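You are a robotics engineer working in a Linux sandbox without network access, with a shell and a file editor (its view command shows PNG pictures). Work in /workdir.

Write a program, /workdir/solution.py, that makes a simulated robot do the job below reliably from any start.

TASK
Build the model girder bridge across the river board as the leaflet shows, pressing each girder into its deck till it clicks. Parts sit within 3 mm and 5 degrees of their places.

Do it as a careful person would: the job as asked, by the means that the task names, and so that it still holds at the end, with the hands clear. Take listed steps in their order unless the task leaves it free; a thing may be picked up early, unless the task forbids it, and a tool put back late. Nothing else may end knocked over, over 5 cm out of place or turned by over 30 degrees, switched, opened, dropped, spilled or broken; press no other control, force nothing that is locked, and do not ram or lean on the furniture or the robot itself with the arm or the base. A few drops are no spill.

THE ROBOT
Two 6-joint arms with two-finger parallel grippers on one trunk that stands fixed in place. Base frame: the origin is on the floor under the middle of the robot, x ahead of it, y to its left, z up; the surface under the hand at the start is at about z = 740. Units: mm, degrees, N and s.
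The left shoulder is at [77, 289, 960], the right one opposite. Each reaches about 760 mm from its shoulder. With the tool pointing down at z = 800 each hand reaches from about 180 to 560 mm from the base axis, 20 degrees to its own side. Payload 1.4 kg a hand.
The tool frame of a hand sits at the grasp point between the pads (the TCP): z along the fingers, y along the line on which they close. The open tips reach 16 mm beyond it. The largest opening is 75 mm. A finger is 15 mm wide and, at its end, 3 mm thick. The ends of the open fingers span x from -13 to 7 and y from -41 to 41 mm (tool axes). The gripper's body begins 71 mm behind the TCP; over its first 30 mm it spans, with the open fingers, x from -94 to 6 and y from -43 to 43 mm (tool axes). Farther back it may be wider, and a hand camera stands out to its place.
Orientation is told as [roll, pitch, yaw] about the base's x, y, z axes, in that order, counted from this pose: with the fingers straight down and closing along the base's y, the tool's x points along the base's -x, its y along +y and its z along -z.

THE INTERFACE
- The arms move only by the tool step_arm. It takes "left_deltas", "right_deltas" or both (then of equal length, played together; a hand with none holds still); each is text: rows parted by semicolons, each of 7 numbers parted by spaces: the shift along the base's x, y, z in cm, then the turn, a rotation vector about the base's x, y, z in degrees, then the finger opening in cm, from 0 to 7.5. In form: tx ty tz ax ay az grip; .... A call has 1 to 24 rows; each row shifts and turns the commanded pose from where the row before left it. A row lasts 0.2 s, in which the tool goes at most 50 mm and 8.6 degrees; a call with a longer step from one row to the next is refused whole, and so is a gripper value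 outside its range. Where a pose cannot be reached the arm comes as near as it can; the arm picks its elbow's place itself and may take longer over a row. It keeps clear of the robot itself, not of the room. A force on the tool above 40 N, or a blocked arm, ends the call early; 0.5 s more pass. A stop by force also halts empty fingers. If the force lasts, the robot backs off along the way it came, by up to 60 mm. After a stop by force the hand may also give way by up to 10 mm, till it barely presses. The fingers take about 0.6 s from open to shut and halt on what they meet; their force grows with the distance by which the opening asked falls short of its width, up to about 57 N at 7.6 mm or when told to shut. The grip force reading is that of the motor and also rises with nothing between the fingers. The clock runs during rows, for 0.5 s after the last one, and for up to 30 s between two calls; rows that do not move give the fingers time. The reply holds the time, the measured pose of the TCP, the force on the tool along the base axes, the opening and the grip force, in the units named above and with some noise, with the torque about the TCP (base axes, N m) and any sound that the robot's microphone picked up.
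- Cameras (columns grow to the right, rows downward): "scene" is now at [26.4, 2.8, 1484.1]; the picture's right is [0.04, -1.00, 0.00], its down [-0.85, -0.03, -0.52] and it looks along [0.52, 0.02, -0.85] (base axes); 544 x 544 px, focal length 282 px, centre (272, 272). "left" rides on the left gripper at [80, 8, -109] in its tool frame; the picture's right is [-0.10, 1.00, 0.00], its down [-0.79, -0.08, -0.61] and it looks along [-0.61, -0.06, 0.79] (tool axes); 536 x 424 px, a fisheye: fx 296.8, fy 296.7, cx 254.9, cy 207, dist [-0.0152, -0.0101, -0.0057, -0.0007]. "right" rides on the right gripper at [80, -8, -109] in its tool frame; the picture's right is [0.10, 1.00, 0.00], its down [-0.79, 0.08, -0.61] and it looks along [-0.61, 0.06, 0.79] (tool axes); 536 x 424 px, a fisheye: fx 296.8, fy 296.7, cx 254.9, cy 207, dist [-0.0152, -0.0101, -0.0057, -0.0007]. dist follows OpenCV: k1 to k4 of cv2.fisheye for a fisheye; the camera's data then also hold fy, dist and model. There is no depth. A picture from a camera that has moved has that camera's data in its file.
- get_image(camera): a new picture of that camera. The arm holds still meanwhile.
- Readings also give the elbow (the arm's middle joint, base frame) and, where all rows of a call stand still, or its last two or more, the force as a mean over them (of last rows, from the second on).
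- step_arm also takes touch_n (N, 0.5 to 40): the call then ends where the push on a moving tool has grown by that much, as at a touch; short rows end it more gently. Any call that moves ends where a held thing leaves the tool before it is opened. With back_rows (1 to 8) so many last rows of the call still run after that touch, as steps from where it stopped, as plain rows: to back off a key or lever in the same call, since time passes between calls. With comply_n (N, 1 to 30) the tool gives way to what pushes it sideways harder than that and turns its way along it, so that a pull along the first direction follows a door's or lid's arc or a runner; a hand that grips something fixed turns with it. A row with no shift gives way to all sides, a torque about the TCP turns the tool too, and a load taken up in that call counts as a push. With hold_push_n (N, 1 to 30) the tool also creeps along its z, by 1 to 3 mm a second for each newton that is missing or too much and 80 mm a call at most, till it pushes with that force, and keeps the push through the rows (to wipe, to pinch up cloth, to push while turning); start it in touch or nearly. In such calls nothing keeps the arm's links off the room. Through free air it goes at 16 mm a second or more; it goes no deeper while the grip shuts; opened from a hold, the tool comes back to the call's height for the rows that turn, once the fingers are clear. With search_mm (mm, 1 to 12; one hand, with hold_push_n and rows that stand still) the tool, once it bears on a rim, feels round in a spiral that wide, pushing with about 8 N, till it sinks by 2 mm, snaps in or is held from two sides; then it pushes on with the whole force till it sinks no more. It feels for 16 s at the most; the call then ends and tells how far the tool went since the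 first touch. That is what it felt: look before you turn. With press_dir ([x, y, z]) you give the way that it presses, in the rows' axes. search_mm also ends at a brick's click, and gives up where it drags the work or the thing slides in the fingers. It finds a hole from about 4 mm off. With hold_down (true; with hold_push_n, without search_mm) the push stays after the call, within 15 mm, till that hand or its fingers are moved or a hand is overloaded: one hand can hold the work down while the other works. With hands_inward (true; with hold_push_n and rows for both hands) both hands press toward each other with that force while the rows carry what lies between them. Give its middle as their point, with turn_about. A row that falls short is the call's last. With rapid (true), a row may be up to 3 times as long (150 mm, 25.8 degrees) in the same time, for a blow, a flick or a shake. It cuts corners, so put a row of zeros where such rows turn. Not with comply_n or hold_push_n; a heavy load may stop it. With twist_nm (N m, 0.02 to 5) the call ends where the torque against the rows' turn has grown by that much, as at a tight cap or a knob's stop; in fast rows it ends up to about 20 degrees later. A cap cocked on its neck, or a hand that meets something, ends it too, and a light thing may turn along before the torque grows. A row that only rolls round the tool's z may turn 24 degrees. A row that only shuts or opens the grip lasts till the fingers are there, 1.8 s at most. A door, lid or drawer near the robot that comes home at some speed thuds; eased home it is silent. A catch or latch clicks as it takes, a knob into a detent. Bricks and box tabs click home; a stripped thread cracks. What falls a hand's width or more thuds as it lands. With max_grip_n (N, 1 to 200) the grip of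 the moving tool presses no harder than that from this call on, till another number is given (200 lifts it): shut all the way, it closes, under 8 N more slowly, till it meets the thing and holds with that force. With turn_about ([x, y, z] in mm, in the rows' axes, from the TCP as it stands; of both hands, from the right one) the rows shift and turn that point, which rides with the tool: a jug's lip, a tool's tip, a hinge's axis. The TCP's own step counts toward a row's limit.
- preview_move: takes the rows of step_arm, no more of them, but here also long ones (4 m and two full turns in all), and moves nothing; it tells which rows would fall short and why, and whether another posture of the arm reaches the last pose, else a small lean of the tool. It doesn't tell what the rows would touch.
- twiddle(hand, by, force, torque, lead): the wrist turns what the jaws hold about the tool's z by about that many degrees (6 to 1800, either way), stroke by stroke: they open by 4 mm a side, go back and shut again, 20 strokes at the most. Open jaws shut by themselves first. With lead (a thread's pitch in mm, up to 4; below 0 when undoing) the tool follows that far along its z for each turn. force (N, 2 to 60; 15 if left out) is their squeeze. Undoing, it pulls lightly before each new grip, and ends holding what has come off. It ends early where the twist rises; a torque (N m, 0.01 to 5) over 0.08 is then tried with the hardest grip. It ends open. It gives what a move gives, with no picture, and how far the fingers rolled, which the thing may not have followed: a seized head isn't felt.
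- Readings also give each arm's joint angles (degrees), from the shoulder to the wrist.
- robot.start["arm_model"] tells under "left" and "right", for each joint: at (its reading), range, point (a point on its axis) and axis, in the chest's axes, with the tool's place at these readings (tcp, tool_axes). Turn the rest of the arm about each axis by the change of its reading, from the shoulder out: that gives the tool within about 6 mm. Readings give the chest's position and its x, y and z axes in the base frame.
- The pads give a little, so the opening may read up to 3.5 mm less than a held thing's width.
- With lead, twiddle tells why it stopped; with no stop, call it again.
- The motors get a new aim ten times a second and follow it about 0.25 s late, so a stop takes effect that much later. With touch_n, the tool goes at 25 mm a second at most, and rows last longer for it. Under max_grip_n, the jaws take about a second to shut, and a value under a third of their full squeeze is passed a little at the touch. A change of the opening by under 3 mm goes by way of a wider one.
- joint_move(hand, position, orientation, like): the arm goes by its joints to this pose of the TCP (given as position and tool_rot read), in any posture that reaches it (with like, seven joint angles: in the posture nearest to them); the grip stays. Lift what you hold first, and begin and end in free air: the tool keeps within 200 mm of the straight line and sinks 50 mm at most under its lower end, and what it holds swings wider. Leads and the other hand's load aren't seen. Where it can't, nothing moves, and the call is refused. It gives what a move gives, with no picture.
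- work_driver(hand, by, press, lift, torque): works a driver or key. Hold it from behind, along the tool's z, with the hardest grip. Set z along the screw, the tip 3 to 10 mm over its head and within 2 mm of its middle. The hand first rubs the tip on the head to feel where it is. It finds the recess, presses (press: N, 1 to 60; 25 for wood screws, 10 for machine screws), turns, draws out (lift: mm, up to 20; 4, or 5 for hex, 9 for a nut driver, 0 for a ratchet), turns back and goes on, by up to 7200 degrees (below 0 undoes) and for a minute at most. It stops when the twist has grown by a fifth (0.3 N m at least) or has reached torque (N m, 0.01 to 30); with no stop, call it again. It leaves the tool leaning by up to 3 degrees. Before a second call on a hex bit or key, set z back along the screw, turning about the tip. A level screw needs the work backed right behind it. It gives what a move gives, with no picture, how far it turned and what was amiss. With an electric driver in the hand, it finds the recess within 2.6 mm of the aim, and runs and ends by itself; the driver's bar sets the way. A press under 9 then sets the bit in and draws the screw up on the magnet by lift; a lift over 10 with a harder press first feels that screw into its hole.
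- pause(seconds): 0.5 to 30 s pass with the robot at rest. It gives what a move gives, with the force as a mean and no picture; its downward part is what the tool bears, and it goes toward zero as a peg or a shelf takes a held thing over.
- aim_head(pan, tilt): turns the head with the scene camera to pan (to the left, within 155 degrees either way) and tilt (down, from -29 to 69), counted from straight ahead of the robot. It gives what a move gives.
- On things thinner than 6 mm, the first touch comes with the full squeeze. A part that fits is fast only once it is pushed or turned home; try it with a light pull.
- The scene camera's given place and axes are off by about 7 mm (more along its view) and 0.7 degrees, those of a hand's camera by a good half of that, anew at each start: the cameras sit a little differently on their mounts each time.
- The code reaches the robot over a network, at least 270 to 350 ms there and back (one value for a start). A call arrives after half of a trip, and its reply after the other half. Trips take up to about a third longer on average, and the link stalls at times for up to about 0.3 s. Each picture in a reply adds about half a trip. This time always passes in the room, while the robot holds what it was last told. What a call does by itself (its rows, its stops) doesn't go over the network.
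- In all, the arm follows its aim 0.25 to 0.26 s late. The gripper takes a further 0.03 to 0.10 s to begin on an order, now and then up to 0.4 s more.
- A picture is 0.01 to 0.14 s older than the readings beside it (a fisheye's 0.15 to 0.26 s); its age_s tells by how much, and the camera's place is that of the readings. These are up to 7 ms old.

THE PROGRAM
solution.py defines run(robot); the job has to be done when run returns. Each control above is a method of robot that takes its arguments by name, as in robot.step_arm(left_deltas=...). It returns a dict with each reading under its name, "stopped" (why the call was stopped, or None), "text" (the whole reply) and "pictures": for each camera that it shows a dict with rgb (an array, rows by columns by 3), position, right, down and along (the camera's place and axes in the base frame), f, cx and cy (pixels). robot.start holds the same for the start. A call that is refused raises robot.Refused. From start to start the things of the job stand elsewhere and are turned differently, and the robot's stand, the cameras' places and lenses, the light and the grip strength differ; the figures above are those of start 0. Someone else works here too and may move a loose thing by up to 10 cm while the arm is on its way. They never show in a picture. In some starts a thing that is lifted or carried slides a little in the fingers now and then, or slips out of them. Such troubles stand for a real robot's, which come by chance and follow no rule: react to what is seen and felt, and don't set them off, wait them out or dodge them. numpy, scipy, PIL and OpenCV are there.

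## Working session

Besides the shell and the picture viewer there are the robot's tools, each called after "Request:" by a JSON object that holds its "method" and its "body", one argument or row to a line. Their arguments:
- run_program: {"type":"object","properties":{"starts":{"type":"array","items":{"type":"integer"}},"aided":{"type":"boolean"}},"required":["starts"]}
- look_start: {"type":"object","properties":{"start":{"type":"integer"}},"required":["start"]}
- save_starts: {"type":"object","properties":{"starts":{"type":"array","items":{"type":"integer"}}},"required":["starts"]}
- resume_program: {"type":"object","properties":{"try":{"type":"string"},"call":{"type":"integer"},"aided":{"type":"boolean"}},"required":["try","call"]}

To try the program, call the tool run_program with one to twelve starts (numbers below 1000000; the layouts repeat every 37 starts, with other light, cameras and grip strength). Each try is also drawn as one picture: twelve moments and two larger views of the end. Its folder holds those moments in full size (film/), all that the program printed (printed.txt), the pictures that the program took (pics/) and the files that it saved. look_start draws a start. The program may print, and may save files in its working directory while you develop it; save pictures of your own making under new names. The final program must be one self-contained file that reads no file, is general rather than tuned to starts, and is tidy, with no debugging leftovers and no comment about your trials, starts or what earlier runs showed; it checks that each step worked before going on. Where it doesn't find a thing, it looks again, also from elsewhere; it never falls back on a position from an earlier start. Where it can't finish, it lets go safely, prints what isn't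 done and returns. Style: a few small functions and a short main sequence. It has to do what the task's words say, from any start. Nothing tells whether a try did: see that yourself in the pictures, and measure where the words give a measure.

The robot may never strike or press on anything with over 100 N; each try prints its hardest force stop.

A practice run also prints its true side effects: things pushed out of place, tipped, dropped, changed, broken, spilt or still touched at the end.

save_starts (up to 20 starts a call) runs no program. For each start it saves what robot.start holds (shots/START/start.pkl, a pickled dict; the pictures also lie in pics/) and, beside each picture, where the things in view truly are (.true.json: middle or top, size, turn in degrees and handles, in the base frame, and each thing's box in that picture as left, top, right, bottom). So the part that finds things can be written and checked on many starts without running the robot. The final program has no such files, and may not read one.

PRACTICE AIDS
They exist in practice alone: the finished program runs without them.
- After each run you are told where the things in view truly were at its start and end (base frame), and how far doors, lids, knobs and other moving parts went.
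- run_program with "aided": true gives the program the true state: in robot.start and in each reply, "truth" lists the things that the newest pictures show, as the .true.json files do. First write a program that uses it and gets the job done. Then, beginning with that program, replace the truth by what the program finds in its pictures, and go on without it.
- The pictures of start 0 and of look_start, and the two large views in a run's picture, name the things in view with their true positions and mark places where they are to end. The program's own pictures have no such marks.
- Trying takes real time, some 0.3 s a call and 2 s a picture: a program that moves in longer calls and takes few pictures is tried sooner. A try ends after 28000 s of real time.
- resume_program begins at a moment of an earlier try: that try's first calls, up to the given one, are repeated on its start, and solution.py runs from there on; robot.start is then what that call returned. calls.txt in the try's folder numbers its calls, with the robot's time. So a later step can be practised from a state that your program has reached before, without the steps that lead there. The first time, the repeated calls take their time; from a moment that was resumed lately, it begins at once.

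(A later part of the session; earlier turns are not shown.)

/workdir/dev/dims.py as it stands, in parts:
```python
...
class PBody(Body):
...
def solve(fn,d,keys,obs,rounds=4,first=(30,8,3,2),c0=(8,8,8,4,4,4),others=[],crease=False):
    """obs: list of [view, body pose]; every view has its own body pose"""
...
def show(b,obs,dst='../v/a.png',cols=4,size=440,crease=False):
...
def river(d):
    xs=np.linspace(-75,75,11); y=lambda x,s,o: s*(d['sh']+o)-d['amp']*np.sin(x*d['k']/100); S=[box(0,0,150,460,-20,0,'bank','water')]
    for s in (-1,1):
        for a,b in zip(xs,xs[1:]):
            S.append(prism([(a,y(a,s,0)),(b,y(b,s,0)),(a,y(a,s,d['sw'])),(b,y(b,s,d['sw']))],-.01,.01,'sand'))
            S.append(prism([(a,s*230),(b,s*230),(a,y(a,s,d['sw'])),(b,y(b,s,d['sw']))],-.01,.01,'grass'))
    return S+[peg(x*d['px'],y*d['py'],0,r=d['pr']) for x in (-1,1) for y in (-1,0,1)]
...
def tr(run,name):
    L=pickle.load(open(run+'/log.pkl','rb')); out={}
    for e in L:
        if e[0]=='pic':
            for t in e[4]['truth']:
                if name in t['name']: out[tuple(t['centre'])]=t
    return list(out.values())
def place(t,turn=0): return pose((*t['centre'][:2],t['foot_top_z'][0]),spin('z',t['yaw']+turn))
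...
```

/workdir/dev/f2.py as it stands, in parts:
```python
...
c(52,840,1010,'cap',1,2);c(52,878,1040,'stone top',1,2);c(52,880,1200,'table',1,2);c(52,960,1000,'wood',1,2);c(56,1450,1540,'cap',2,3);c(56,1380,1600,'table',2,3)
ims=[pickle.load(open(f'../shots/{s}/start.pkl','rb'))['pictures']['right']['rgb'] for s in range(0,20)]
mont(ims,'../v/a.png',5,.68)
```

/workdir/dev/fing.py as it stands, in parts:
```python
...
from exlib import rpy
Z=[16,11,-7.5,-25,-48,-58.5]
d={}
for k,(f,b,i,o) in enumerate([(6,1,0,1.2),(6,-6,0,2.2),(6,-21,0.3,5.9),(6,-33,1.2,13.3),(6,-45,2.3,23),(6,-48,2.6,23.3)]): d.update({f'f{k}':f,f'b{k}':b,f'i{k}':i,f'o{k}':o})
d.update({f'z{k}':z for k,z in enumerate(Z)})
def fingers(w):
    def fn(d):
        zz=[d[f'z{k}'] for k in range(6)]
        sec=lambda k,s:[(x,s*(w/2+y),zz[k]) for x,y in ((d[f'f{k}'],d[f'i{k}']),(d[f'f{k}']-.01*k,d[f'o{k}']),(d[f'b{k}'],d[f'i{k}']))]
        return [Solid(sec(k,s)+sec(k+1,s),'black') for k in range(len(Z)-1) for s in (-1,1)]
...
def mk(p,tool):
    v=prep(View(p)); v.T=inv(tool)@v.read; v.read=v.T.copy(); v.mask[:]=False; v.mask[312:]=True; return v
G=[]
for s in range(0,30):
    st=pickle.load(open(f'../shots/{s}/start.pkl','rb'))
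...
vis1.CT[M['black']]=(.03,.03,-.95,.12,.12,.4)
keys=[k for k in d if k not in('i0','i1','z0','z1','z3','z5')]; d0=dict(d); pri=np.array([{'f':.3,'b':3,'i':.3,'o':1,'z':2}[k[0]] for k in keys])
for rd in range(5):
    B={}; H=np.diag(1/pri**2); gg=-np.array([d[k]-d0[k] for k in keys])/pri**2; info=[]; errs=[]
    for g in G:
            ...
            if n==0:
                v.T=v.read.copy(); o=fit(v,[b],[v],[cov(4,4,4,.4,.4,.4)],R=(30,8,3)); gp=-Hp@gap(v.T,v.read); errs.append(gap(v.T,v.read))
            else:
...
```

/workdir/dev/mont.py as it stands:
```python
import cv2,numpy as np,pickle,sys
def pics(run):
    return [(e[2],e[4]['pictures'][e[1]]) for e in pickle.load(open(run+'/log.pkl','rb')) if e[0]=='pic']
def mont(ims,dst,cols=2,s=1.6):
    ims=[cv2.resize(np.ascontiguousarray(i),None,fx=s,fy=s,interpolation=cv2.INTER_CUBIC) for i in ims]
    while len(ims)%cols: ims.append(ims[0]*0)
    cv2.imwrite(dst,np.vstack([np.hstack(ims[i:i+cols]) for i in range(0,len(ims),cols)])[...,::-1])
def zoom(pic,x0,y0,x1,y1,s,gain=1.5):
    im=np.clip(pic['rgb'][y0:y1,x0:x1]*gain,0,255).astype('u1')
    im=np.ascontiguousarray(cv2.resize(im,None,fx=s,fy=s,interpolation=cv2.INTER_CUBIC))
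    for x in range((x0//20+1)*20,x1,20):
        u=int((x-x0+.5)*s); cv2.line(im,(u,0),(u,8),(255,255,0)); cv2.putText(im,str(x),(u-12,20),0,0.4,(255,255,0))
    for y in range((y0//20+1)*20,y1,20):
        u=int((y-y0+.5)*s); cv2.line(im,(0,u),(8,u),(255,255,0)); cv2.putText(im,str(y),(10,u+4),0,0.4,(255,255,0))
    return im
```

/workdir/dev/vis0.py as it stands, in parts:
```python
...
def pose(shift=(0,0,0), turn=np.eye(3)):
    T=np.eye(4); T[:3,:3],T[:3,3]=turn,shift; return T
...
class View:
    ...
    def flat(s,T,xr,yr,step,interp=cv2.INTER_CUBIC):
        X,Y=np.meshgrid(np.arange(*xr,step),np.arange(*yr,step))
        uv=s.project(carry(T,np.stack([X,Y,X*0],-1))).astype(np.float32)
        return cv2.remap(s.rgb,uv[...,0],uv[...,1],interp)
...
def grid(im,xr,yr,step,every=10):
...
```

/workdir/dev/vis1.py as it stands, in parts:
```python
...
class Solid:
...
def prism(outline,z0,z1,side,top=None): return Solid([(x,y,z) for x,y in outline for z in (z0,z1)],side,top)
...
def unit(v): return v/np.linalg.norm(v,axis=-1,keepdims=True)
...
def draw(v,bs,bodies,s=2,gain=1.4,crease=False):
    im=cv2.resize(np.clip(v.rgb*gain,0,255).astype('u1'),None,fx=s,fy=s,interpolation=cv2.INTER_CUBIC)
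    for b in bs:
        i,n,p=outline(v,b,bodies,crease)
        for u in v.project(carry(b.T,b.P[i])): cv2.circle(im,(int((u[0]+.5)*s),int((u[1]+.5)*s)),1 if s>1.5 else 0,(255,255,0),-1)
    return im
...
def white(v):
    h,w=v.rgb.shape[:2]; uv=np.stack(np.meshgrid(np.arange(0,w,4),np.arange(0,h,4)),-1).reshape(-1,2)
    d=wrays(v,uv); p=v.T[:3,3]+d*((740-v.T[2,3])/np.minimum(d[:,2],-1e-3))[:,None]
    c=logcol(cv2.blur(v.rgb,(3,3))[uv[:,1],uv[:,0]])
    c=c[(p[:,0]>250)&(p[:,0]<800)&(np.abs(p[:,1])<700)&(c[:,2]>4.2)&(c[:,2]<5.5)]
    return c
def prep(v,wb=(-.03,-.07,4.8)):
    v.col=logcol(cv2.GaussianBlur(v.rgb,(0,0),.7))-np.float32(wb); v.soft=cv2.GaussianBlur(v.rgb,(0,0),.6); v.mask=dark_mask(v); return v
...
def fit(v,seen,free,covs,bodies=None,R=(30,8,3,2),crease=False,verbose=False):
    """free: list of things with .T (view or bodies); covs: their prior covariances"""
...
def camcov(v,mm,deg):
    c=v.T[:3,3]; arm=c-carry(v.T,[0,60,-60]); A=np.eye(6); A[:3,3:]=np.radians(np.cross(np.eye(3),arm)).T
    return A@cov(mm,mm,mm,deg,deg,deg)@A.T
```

View /workdir/v/a.png

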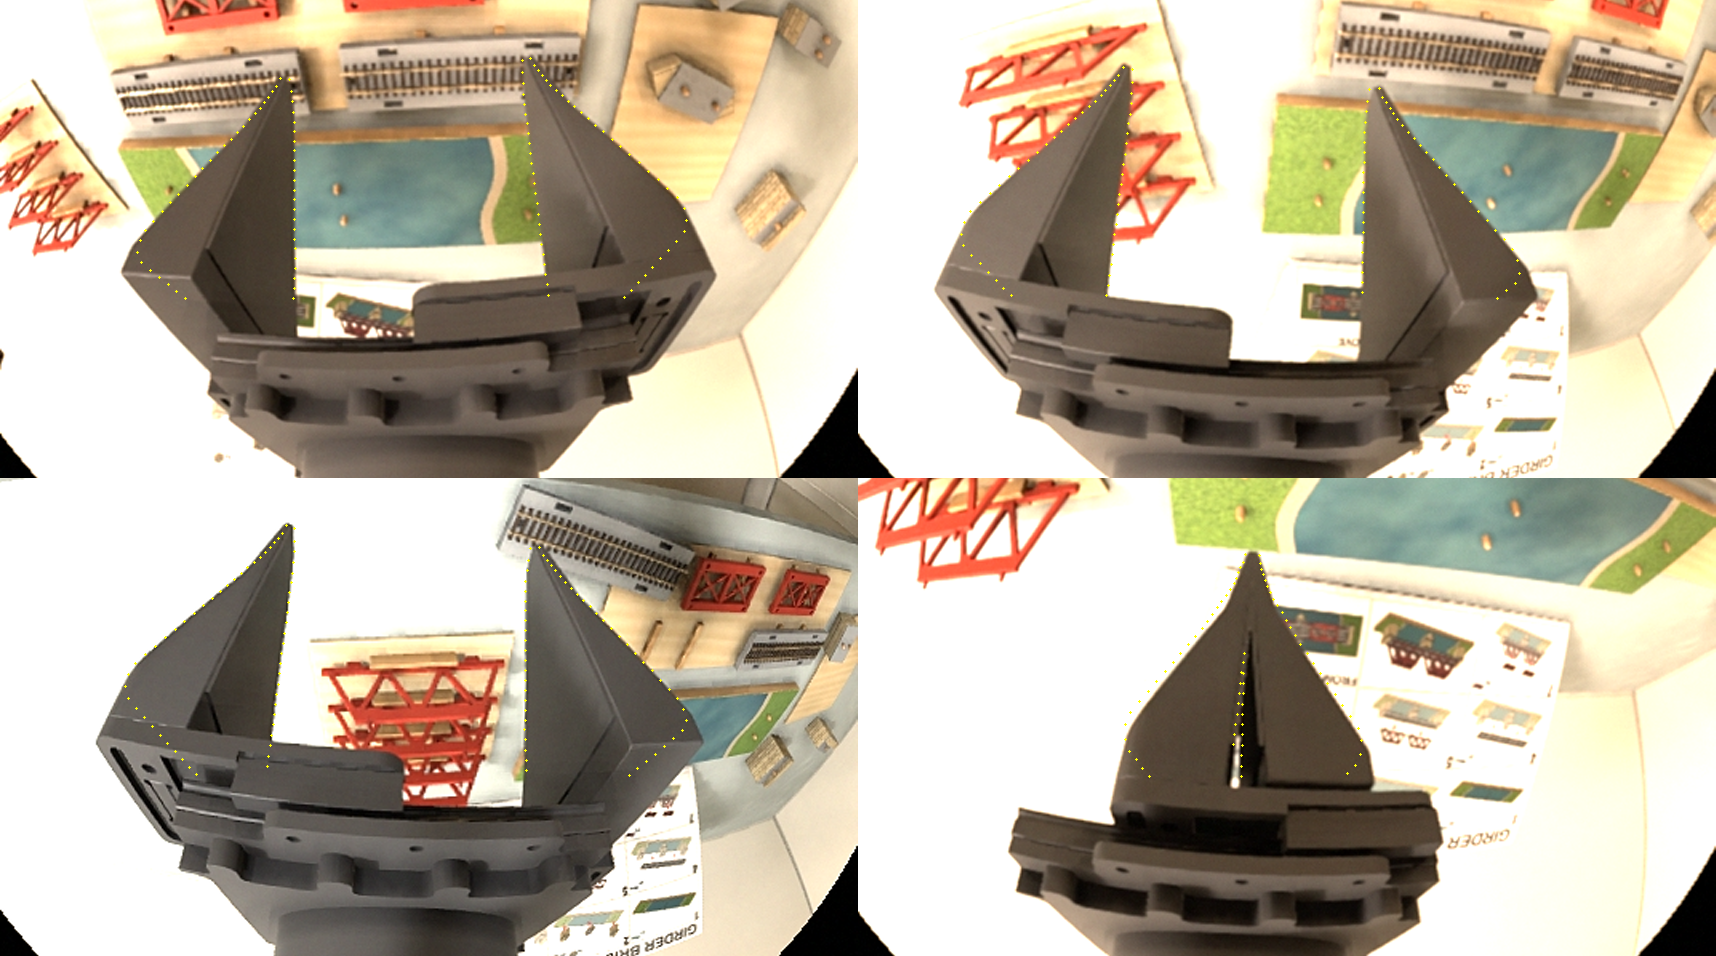

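```bash
cd /workdir/dev; python - <<'EOF'
s=open('fing.py').read()
s=s.replace("Z=[16,11,-7.5,-25,-48,-58.5]","Z=[16,10,-7.5,-25,-47,-64]").replace("[(6,1,0,1.2),(6,-6,0,2.2),(6,-21,0.3,5.9),(6,-33,1.2,13.3),(6,-45,2.3,23),(6,-48,2.6,23.3)]","[(6.5,1,0,1.3),(6.5,-7,0,2.4),(6.5,-22,0.3,5.9),(6.5,-37,1.2,13.3),(6.5,-50,2.3,23),(6.5,-50,2.6,23.3)]")
s=s.replace("(d[f'b{k}'],d[f'i{k}']))]","(d[f'b{k}'],d[f'i{k}']),(d[f'f{k}']*.5+d[f'b{k}']*.5,d[f'o{k}']*.75+d[f'i{k}']*.25))]")
s=s.replace("{'f':.3,'b':3,'i':.3,'o':1,'z':2}","{'f':.1,'b':3,'i':.3,'o':1,'z':2}").replace("R=(30,8,3))","R=(30,12,[10,8,6,4,3,3,3,3][rd]))").replace("R=(6,))","R=(6,));o['conf']*=3").replace("range(5):\n    B","range(8):\n    B").replace("range(0,30)","range(0,20)").replace("v.mask[312:]","v.mask[295:]")
open('fing.py','w').write(s)
EOF
python fing.py
```

```text
006_start0 closed 0.1
006_start0 closed 0.1
006_start0 gb 0.1
008_start5 a 40.0
[0.6  0.74] [0.22 0.55] [ 0.53  0.32 -0.75 -0.06 -0.15  0.02] [3.88 2.53 3.84 0.1  0.07 0.08]
[0.63 0.53] [0.29 0.38] [-0.55  0.26  0.2  -0.07 -0.16  0.02] [3.91 2.51 4.09 0.14 0.08 0.09]
[0.65 0.4 ] [0.35 0.25] [-1.4   0.23  0.69 -0.08 -0.07  0.01] [3.91 2.48 4.2  0.17 0.13 0.11]
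[0.66 0.38] [0.36 0.2 ] [-1.48  0.19  0.77 -0.09 -0.04  0.  ] [3.93 2.47 4.26 0.19 0.16 0.12]
[0.65 0.38] [0.35 0.19] [-1.41  0.19  0.79 -0.09 -0.04 -0.  ] [3.93 2.47 4.26 0.19 0.16 0.13]
[0.66 0.38] [0.35 0.19] [-1.41  0.19  0.82 -0.09 -0.05 -0.  ] [3.92 2.47 4.26 0.19 0.16 0.13]
[0.66 0.38] [0.35 0.19] [-1.4   0.19  0.83 -0.09 -0.05 -0.  ] [3.93 2.47 4.26 0.18 0.16 0.13]
[0.66 0.38] [0.35 0.19] [-1.39  0.19  0.82 -0.09 -0.05  0.  ] [3.93 2.47 4.26 0.19 0.16 0.13]
[[ 16.     6.48  -5.1    0.     1.06]
 [ 10.     6.6  -12.13   0.     2.6 ]
 [-11.96   6.55 -29.19   0.42   6.46]
 [-25.     6.46 -40.37   1.1   11.93]
 [-49.96   6.56 -52.21   2.2   22.2 ]
 [-64.     6.41 -49.93   2.6   22.62]]
```

View /workdir/v/a.png

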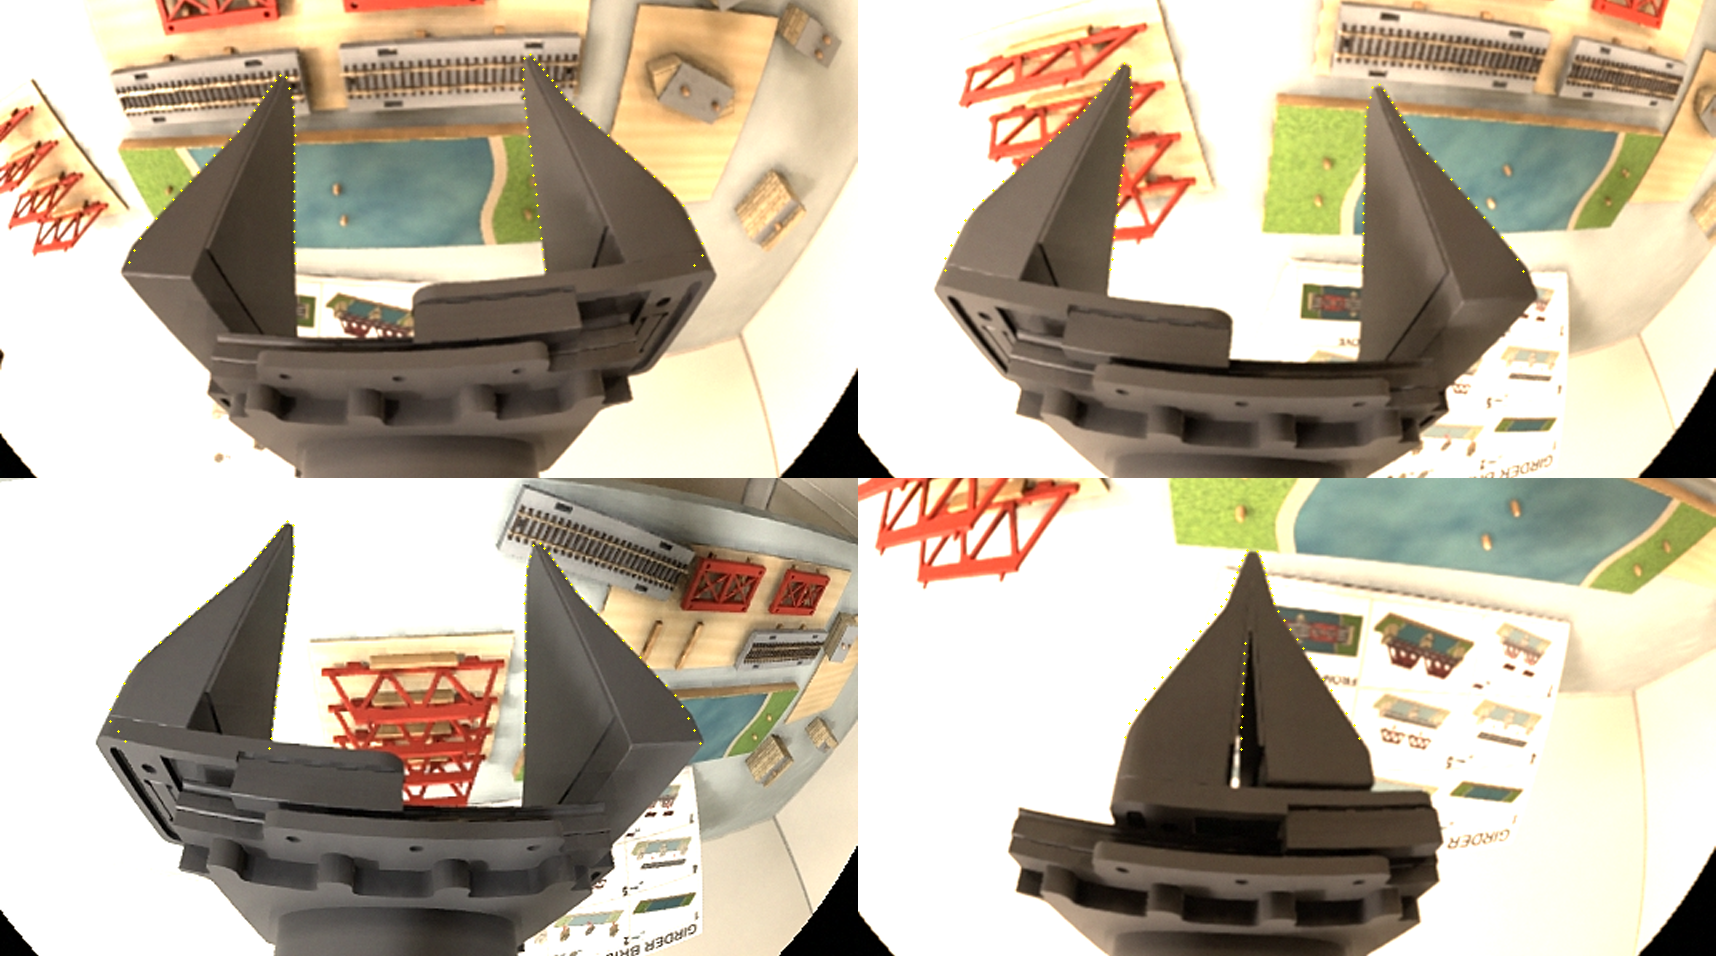

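```bash
cd /workdir/dev
cat > d2.py <<'EOF'
from dims import *
import cal2
from cal2 import axes,jac
P=pics('../runs/009_start18'); Q=pics('../runs/005_start4')
def views(PP,ids,wb=(-.03,-.07,4.8)): return [prep(View(PP[i][1]),wb) for i in ids]
def start(fn,d,vs,Ts,c=(6,3)):
    obs=[]
    for v in vs:
        best=None
        for T in Ts:
          for rep in range(3):
            b=PBody(fn,d,T); v.T=v.read.copy(); o=fit(v,[b],[v],[camcov(v,*c)],R=(45,14,4,2))
            if best is None or o['q']>best[0]: best=o['q'],v.T,T
        v.T=best[1]; obs.append([v,best[2].copy()])
    return obs
if __name__=='__main__':
    A=tr('../runs/009_start18','abut')
    d=dict(w=40,h=54,w0=7,w1=20,wl=76,wh=66,py=-1,pr=3)
    obs=start(abut,d,views(P,(36,49,50,51,52,53)),[place(A[0],90+90),place(A[0],0)])
    b=solve(abut,d,list(d),obs,5,first=(8,4,2),c0=(3,3,3,2,2,2)); show(b,obs,'../v/a1.png',6,300)
    d=dict(w=34,h=35,py=8.5,pr=3)
    obs=start(pier,d,views(P,(49,52,53,54,55,56)),[place(tr('../runs/009_start18','stone pier')[0])])
    b=solve(pier,d,list(d),obs,5,first=(8,4,2),c0=(3,3,3,2,2,2)); show(b,obs,'../v/a2.png',6,300)
    d=dict(l=76,h=19,px=22,pr=3,cw=21,tip=58,ch=18)
    print(np.median(white(View(Q[35][1])),0))
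    obs=start(foot,d,views(Q,(35,36,37,38),(.08,-.14,4.8)),[place(tr('../runs/005_start4','foot')[0])],(9,4))
    b=solve(foot,d,list(d),obs,5,first=(8,4,2),c0=(3,3,3,3,3,3)); show(b,obs+obs[:2],'../v/a3.png',6,300)
    cv2.imwrite('../v/a.png',np.vstack([cv2.imread(f'../v/a{i}.png') for i in (1,2,3)]))
EOF
python d2.py
```

```text
0.38/0.35 0.29/0.34 0.36/0.35 0.28/0.36 0.20/0.52 0.25/0.41
w=40.13(0.47) h=54.83(0.46) w0=6.80(0.43) w1=20.06(0.33) wl=76.18(0.53) wh=66.44(0.50) py=-0.66(0.88) pr=4.12(0.42)
0.38/0.33 0.33/0.44 0.37/0.41 0.35/0.35 0.40/0.36 0.33/0.32
w=33.50(0.24) h=37.15(0.53) py=8.70(0.70) pr=3.53(0.53)
[ 0.12 -0.19  4.78]
0.14/0.34 0.30/0.33 0.30/0.31 0.26/0.38
l=76.63(0.57) h=19.54(1.94) px=21.76(0.64) pr=3.07(0.40) cw=21.21(0.42) tip=59.11(0.59) ch=18.00(1.94)
```

View /workdir/v/a.png

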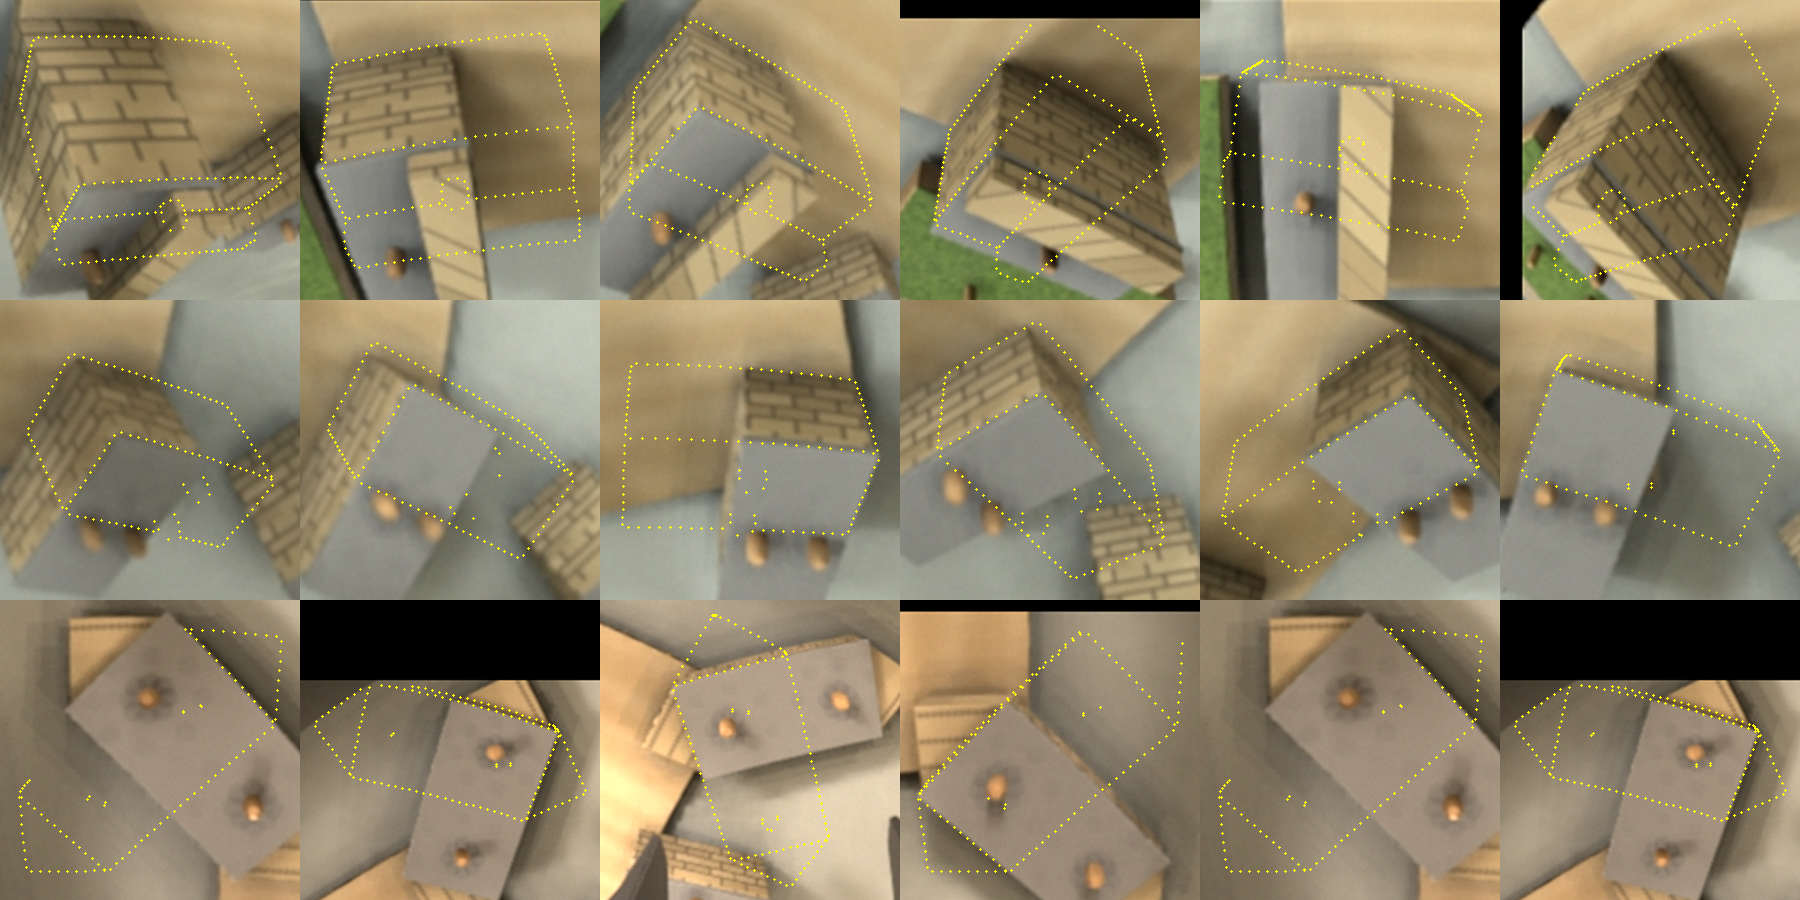

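```bash
cd /workdir/dev; sed -i "s/\[place(A\[0\],90+90),place(A\[0\],0)\]/[place(A[0],-90)]/; s/'stone pier')\[0\])/'stone pier')[0],90)/; s/'foot')\[0\])\]/'foot')[0],90)]/" d2.py; python d2.py
```

```text
0.50/0.50 0.60/0.46 0.63/0.30 0.50/0.39 0.62/0.56 0.47/0.43
w=39.60(0.25) h=55.40(0.37) w0=5.96(0.17) w1=20.54(0.20) wl=74.52(0.48) wh=66.36(0.46) py=-2.09(0.89) pr=3.82(0.62)
0.63/0.45 0.64/0.26 0.64/0.42 0.69/0.37 0.70/0.36 0.60/0.35
w=33.75(0.13) h=36.60(0.38) py=8.70(0.14) pr=2.93(0.12)
[ 0.12 -0.19  4.78]
0.76/0.28 0.77/0.22 0.72/0.23 0.69/0.31
l=76.24(0.27) h=16.52(1.06) px=22.17(0.20) pr=2.80(0.14) cw=19.43(0.29) tip=58.38(0.33) ch=13.19(1.08)
```

View /workdir/v/a.png

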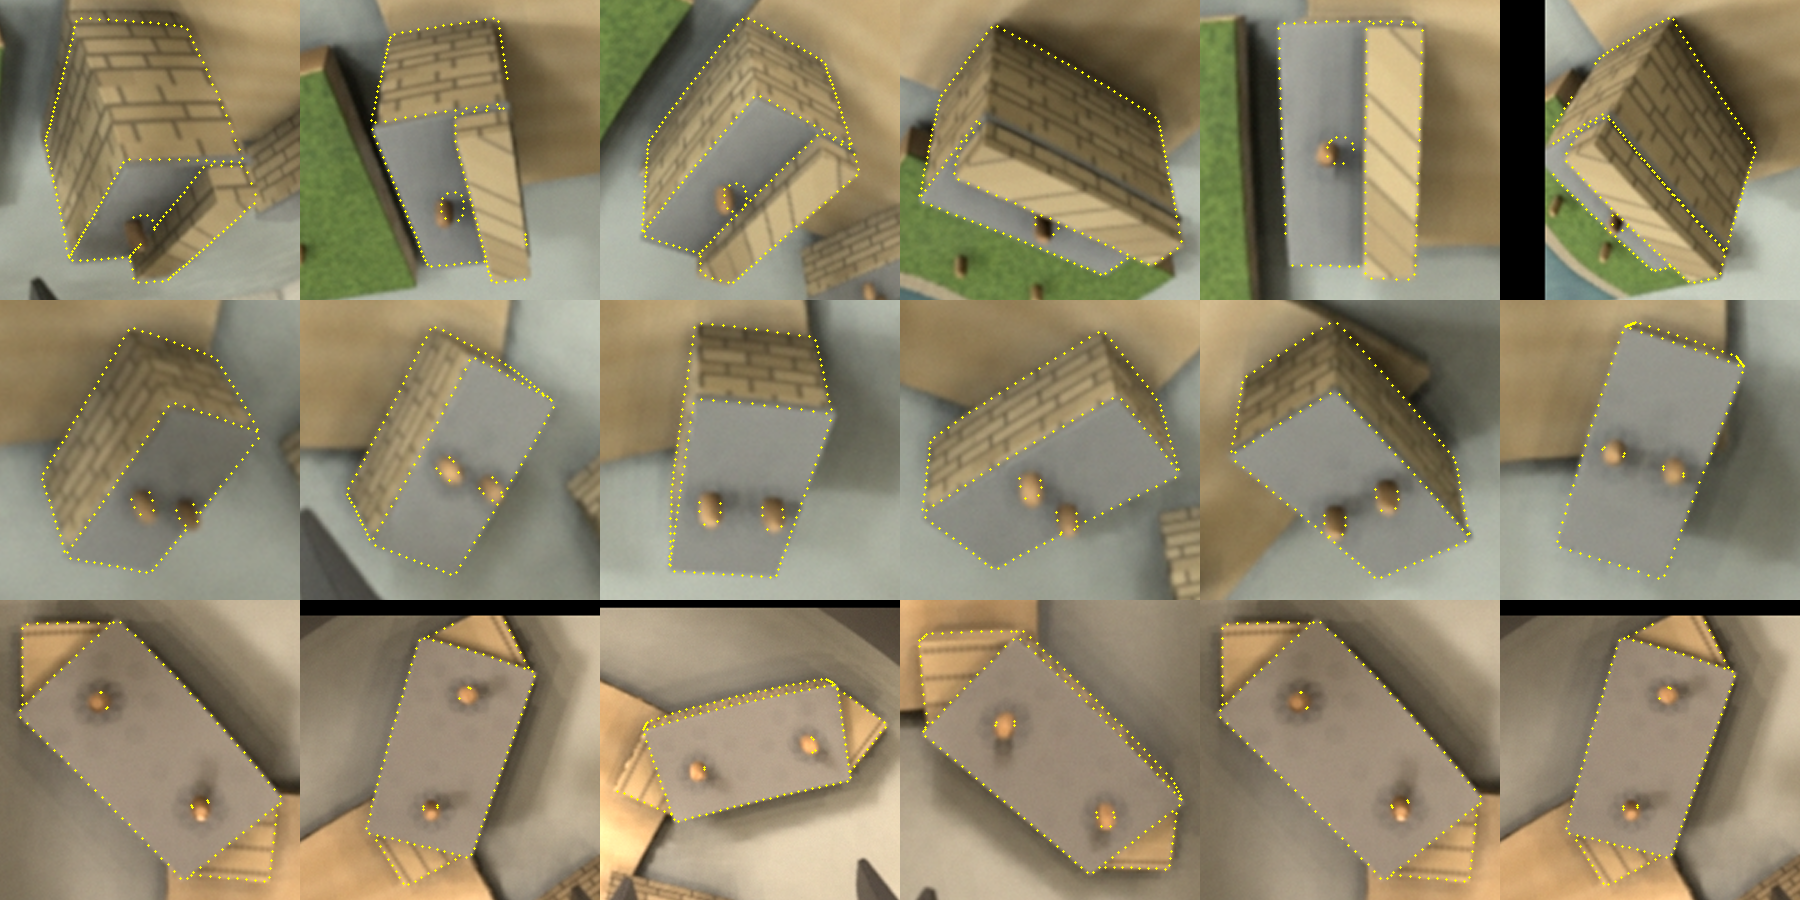

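```bash
cd /workdir/dev; cat > d3.py <<'EOF'
from d2 import *
def deck(d):
    h=d['h']; S=[box(0,0,58,d['l'],0,h,'deck')]
    S+=[box(a*d['sx'],b*d['sy'],d['sw'],d['sl'],h-.01,h+.01,'hole') for a in (-1,1) for b in (-1,1)]
    S+=[box(a*d['rx'],0,d['rw'],d['l']-1,h+1,15,'rail') for a in (-1,1)]
    return S
def bar(a,b,w):
    a,b=np.array(a,float),np.array(b,float); n=unit(b-a)@[[0,1],[-1,0]]*w/2; return [a+n,a-n,b+n,b-n]
def disc(x,y,r): return [(x+r*np.cos(t),y+r*np.sin(t)) for t in np.radians(np.arange(0,360,45))]
def brace(d):
    S=[box(s*(29+d['in'])/2,0,29-d['in'],100,0,8,'red') for s in (-1,1)]+[box(0,s*(50-d['ew']/2),2*d['in'],d['ew'],d['e0'],d['e1'],'red') for s in (-1,1)]+[box(0,0,2*d['in'],d['mw'],d['e0'],d['e1'],'red')]
    S+=[prism(bar((-a*d['in'],b*d['x0']),(a*d['in'],b*d['x1']),d['xw']),d['xz0'],d['xz1'],'red') for a in (-1,1) for b in (-1,1)]
    return S+[prism(disc(a*d['hx'],b*d['hy'],d['hr']*1.6),7.99,8.01,'hole') for a in (-1,1) for b in (-1,1) if 0]
def plate(out,t): return Solid([(x,y,z) for y,z in out for x in (-t/2,t/2)],'red')
def girder(d):
    S=[box(0,s*d['ty'],d['tt'],d['tw'],0,d['b0'],'red') for s in (-1,1)]+[box(0,0,5,170,d['b0'],d['b1'],'red'),box(0,0,5,2*d['tl'],d['t0'],d['t1'],'red')]
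    zb,zt=(d['b0']+d['b1'])/2,(d['t0']+d['t1'])/2
    for s in (-1,1):
        S+=[plate(bar((s*d[a],zb),(s*d[b],zt),d[w]),d['dt']) for a,b,w in (('n0','m0','w0'),('n1','m1','w1'),('n2','m2','w1'))]
        S.append(box(0,s*d['py'],d['pw'],d['pw'],d['t1'],d['p1'],'red'))
    return S
if __name__=='__main__':
    Ts=pickle.load(open('T9b.pkl','rb')); obs=[]
    for i in Ts:
        v=prep(View(P[i][1])); v.T=Ts[i]; obs.append([v,pose((488,-24,760))])
    def riv(d):
        S=river(d)[1:-6]; return [box(0,0,150,460,-d['th'],0,'bank','water')]+S+[peg(x*d['px'],y*d['py'],0,r=d['pr'],h=d['ph'],tip=d['tip'],rt=1.7) for x in (-1,1) for y in (-1,0,1)]
    d=dict(sh=140.2,amp=5.2,k=4.95,sw=12.3,px=22.1,py=182.6,pr=3,th=20,ph=9.5,tip=3.2); solve(riv,d,['th'],obs[::2],2,first=(3,2),c0=(3,3,3,1,1,1))
    d=dict(l=183,h=12,sx=24,sy=55,sw=6,sl=16,rx=8.5,rw=1.5)
    obs=start(deck,d,views(P,(17,18,19,20,21,22)),[place(tr('../runs/009_start18','bridge deck')[0],90)])
    b=solve(deck,d,[k for k in d if k!='l'],obs,5,first=(8,4,2),c0=(3,3,3,2,2,2)); show(b,obs[:4],'../v/a1.png',4,450)
    fl=[grid(v.flat(T@pose((0,0,12),np.array([[0,1,0],[1,0,0],[0,0,1.]])),(-99,99),(-35,35),.22)*1.6,(-99,99),(-35,35),.22)[:,:900] for v,T in obs]
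    mont(fl[:4],'../v/a4.png',2,1)
    d={'in':18,'ew':6,'mw':6,'e0':0,'e1':8,'x0':3,'x1':44,'xw':3,'xz0':2,'xz1':7}
    obs=start(brace,d,views(P,(23,24,25))+views(Q,(18,19),(.08,-.14,4.8))[:0],[place(tr('../runs/009_start18','brac')[0],90)])
    b=solve(brace,d,list(d),obs,5,first=(8,4,2),c0=(3,3,3,2,2,2)); show(b,obs+obs[:1],'../v/a2.png',4,450)
    cv2.imwrite('../v/a.png',np.vstack([cv2.imread(f'../v/a{i}.png') for i in (1,4,2)]))
EOF
python d3.py
```

```text
0.76/0.27 0.70/0.36 0.75/0.31 0.77/0.22 0.79/0.27 0.78/0.29 0.83/0.23 0.80/0.23 0.80/0.22 0.75/0.22 0.65/0.34 0.80/0.30 0.78/0.24 0.72/0.30 0.81/0.21 0.76/0.33 0.79/0.25
th=18.56(0.12)
0.63/0.22 0.53/0.32 0.65/0.28 0.60/0.25 0.61/0.34 0.60/0.29
h=9.91(0.12) sx=23.65(0.05) sy=55.08(0.10) sw=5.62(0.08) sl=14.65(0.17) rx=8.85(0.03) rw=1.23(0.08)
0.79/0.26 0.75/0.31 0.79/0.21
in=18.29(0.09) ew=5.70(0.16) mw=5.87(0.26) e0=1.45(0.51) e1=6.95(0.30) x0=1.75(0.14) x1=45.49(0.16) xw=3.05(0.14) xz0=4.50(0.30) xz1=5.00(0.30)
```

View /workdir/v/a.png

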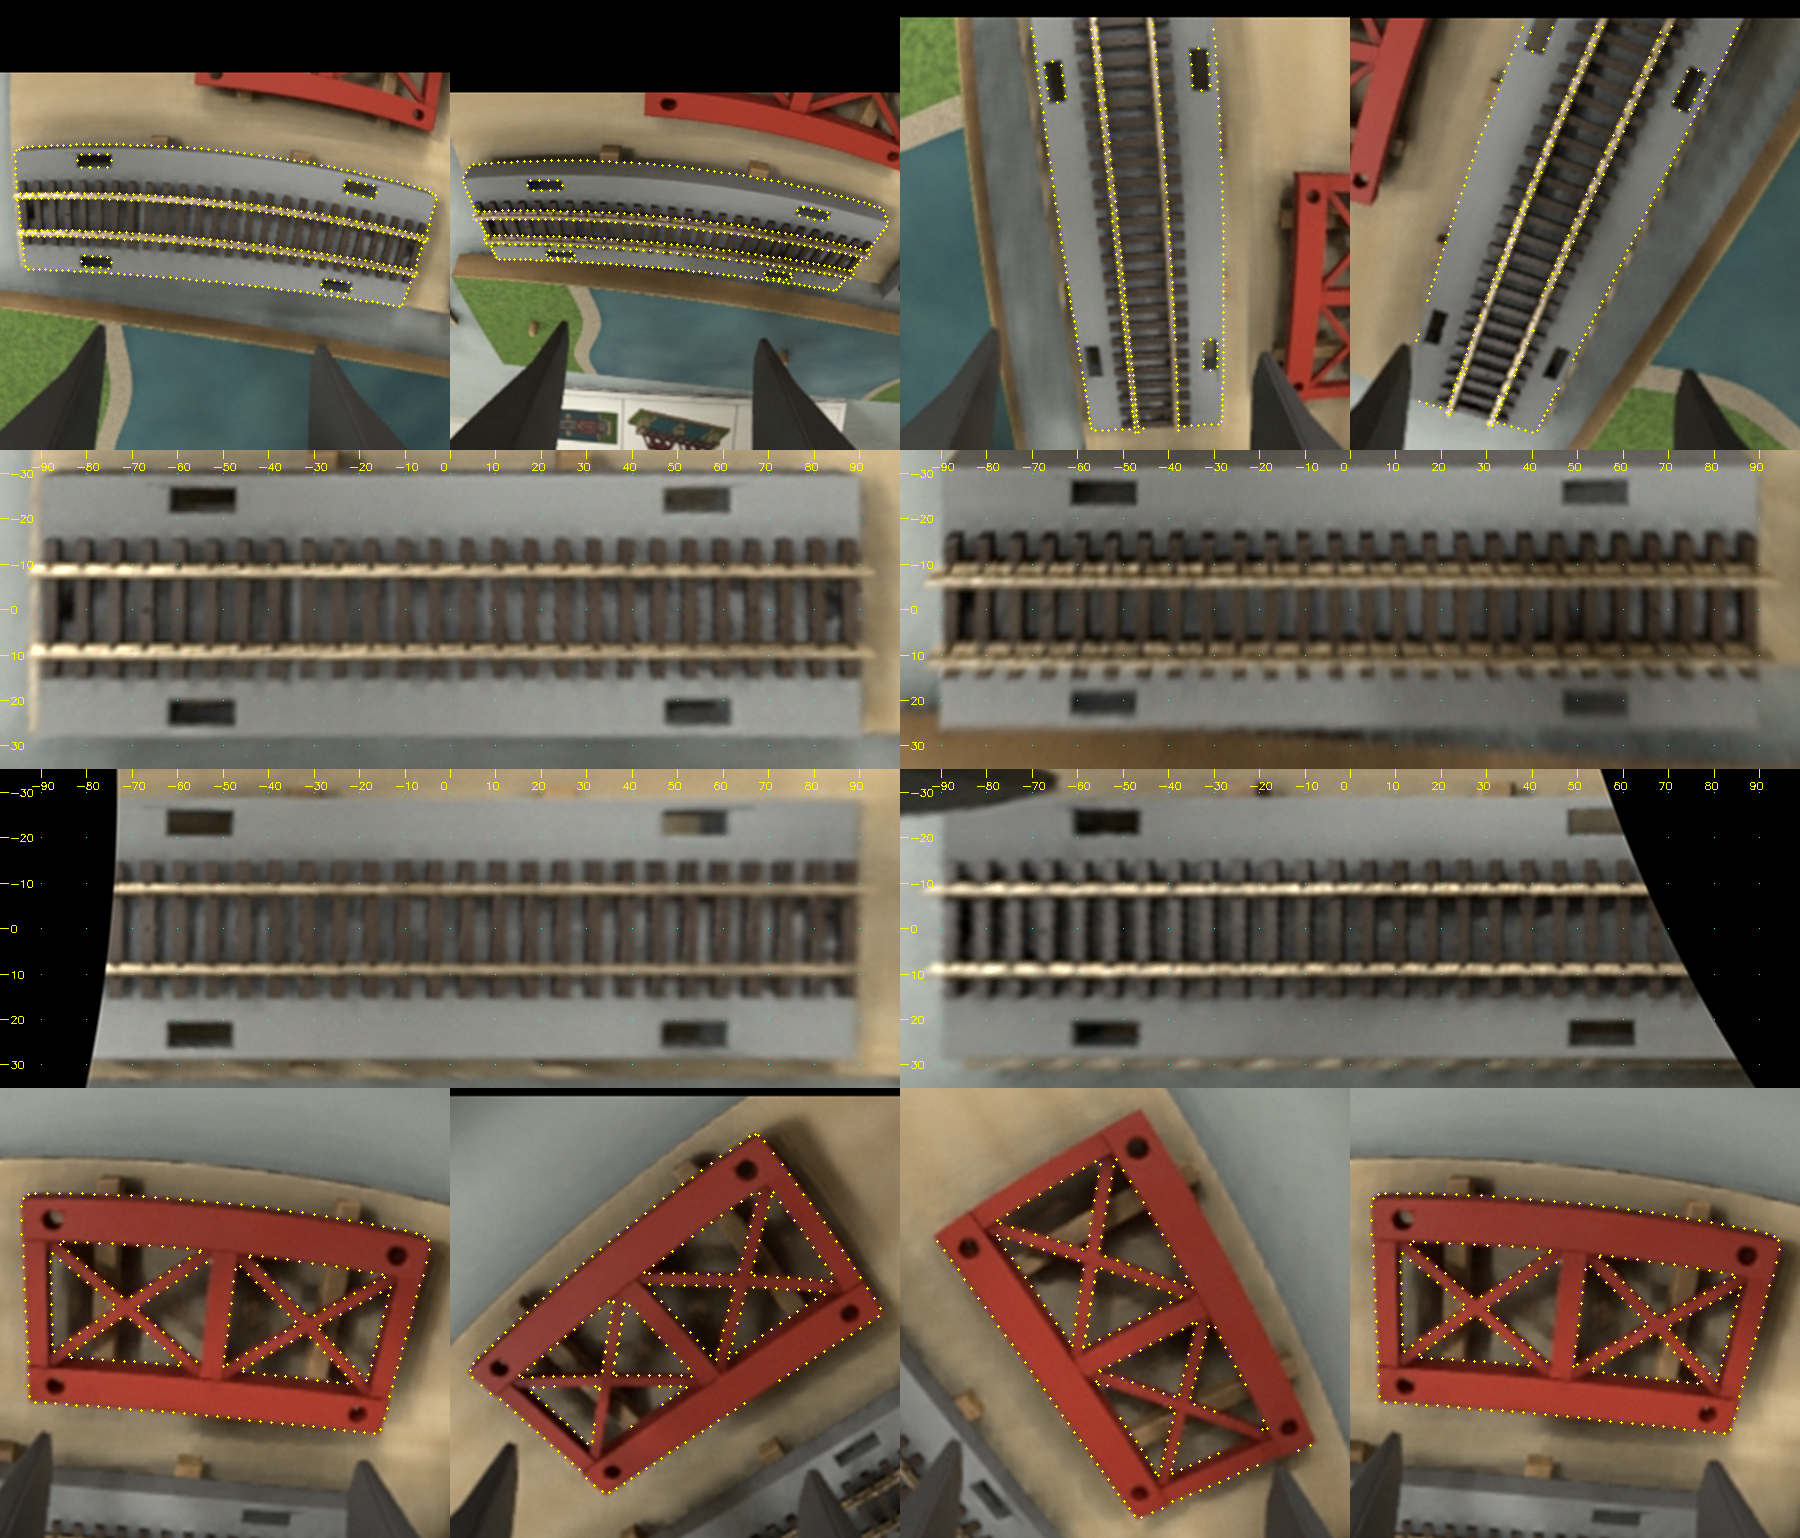

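```bash
cd /workdir/dev; cat > d4.py <<'EOF'
from d3 import *
G=tr('../runs/009_start18','lattice')
d=dict(ty=55,tt=5,tw=14,b0=8,b1=15,tl=50.5,t0=64,t1=76,n0=76,m0=48,n1=76,m1=48,n2=25.5,m2=0,w0=5,w1=5,dt=4,py=42.5,pw=4,p1=81)
d.update(n0=78,m0=48,n1=25.5,m1=48)
ims=[]
for i in (26,27,28):
    v=views(P,[i])[0]; bs=[PBody(girder,d,place(t,90)) for t in G]
    best=None
    for rep in range(3):
        v.T=v.read.copy(); o=fit(v,bs,[v],[camcov(v,6,3)],R=(45,14,4,2))
        if best is None or o['q']>best[0]: best=o['q'],v.T
    v.T=best[1]; print(best[0],gap(v.T,v.read))
    ims.append(grid(v.flat(bs[0].T@pose((-2.5,0,0),np.array([[0,0,1],[1,0,0],[0,1,0.]])),(-95,95),(-5,90),.21)*1.7,(-95,95),(-5,90),.21)[:,:900])
ims.append(cv2.resize(draw(v,bs,bs,3)[:700,200:1600],ims[0].shape[1::-1]))
Ts=pickle.load(open('T9b.pkl','rb')); pg=[]
for i,y in ((4,-182.6),(9,-182.6),(36,182.6),(42,182.6)):
    v=views(P,[i])[0]; v.T=Ts[i]; c=np.array([488-22.1,-24+y,760]); n=unit((v.T[:3,3]-c)*[1,1,0]); 
    pg.append(grid(v.flat(pose(c,np.array([np.cross([0,0,1],n),[0,0,1],n]).T),(-11.25,11.25),(-6,16.5),.05)*1.6,(-11.25,11.25),(-6,16.5),.05,2)[:450,:450])
mont(ims,'../v/a1.png',2,1); mont(pg,'../v/a2.png',4,1); cv2.imwrite('../v/a.png',np.vstack([cv2.imread(f'../v/a{i}.png') for i in (1,2)]))
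EOF
python d4.py
```

```text
0.45978640808465177 [-9.5   4.49  1.64 -0.57  0.91 -3.08]
0.41687637542995865 [-10.96   5.08   0.82   0.15   0.93  -2.93]
0.44326047835694793 [-5.91  5.96 -4.9  -0.68  1.32 -2.91]
```

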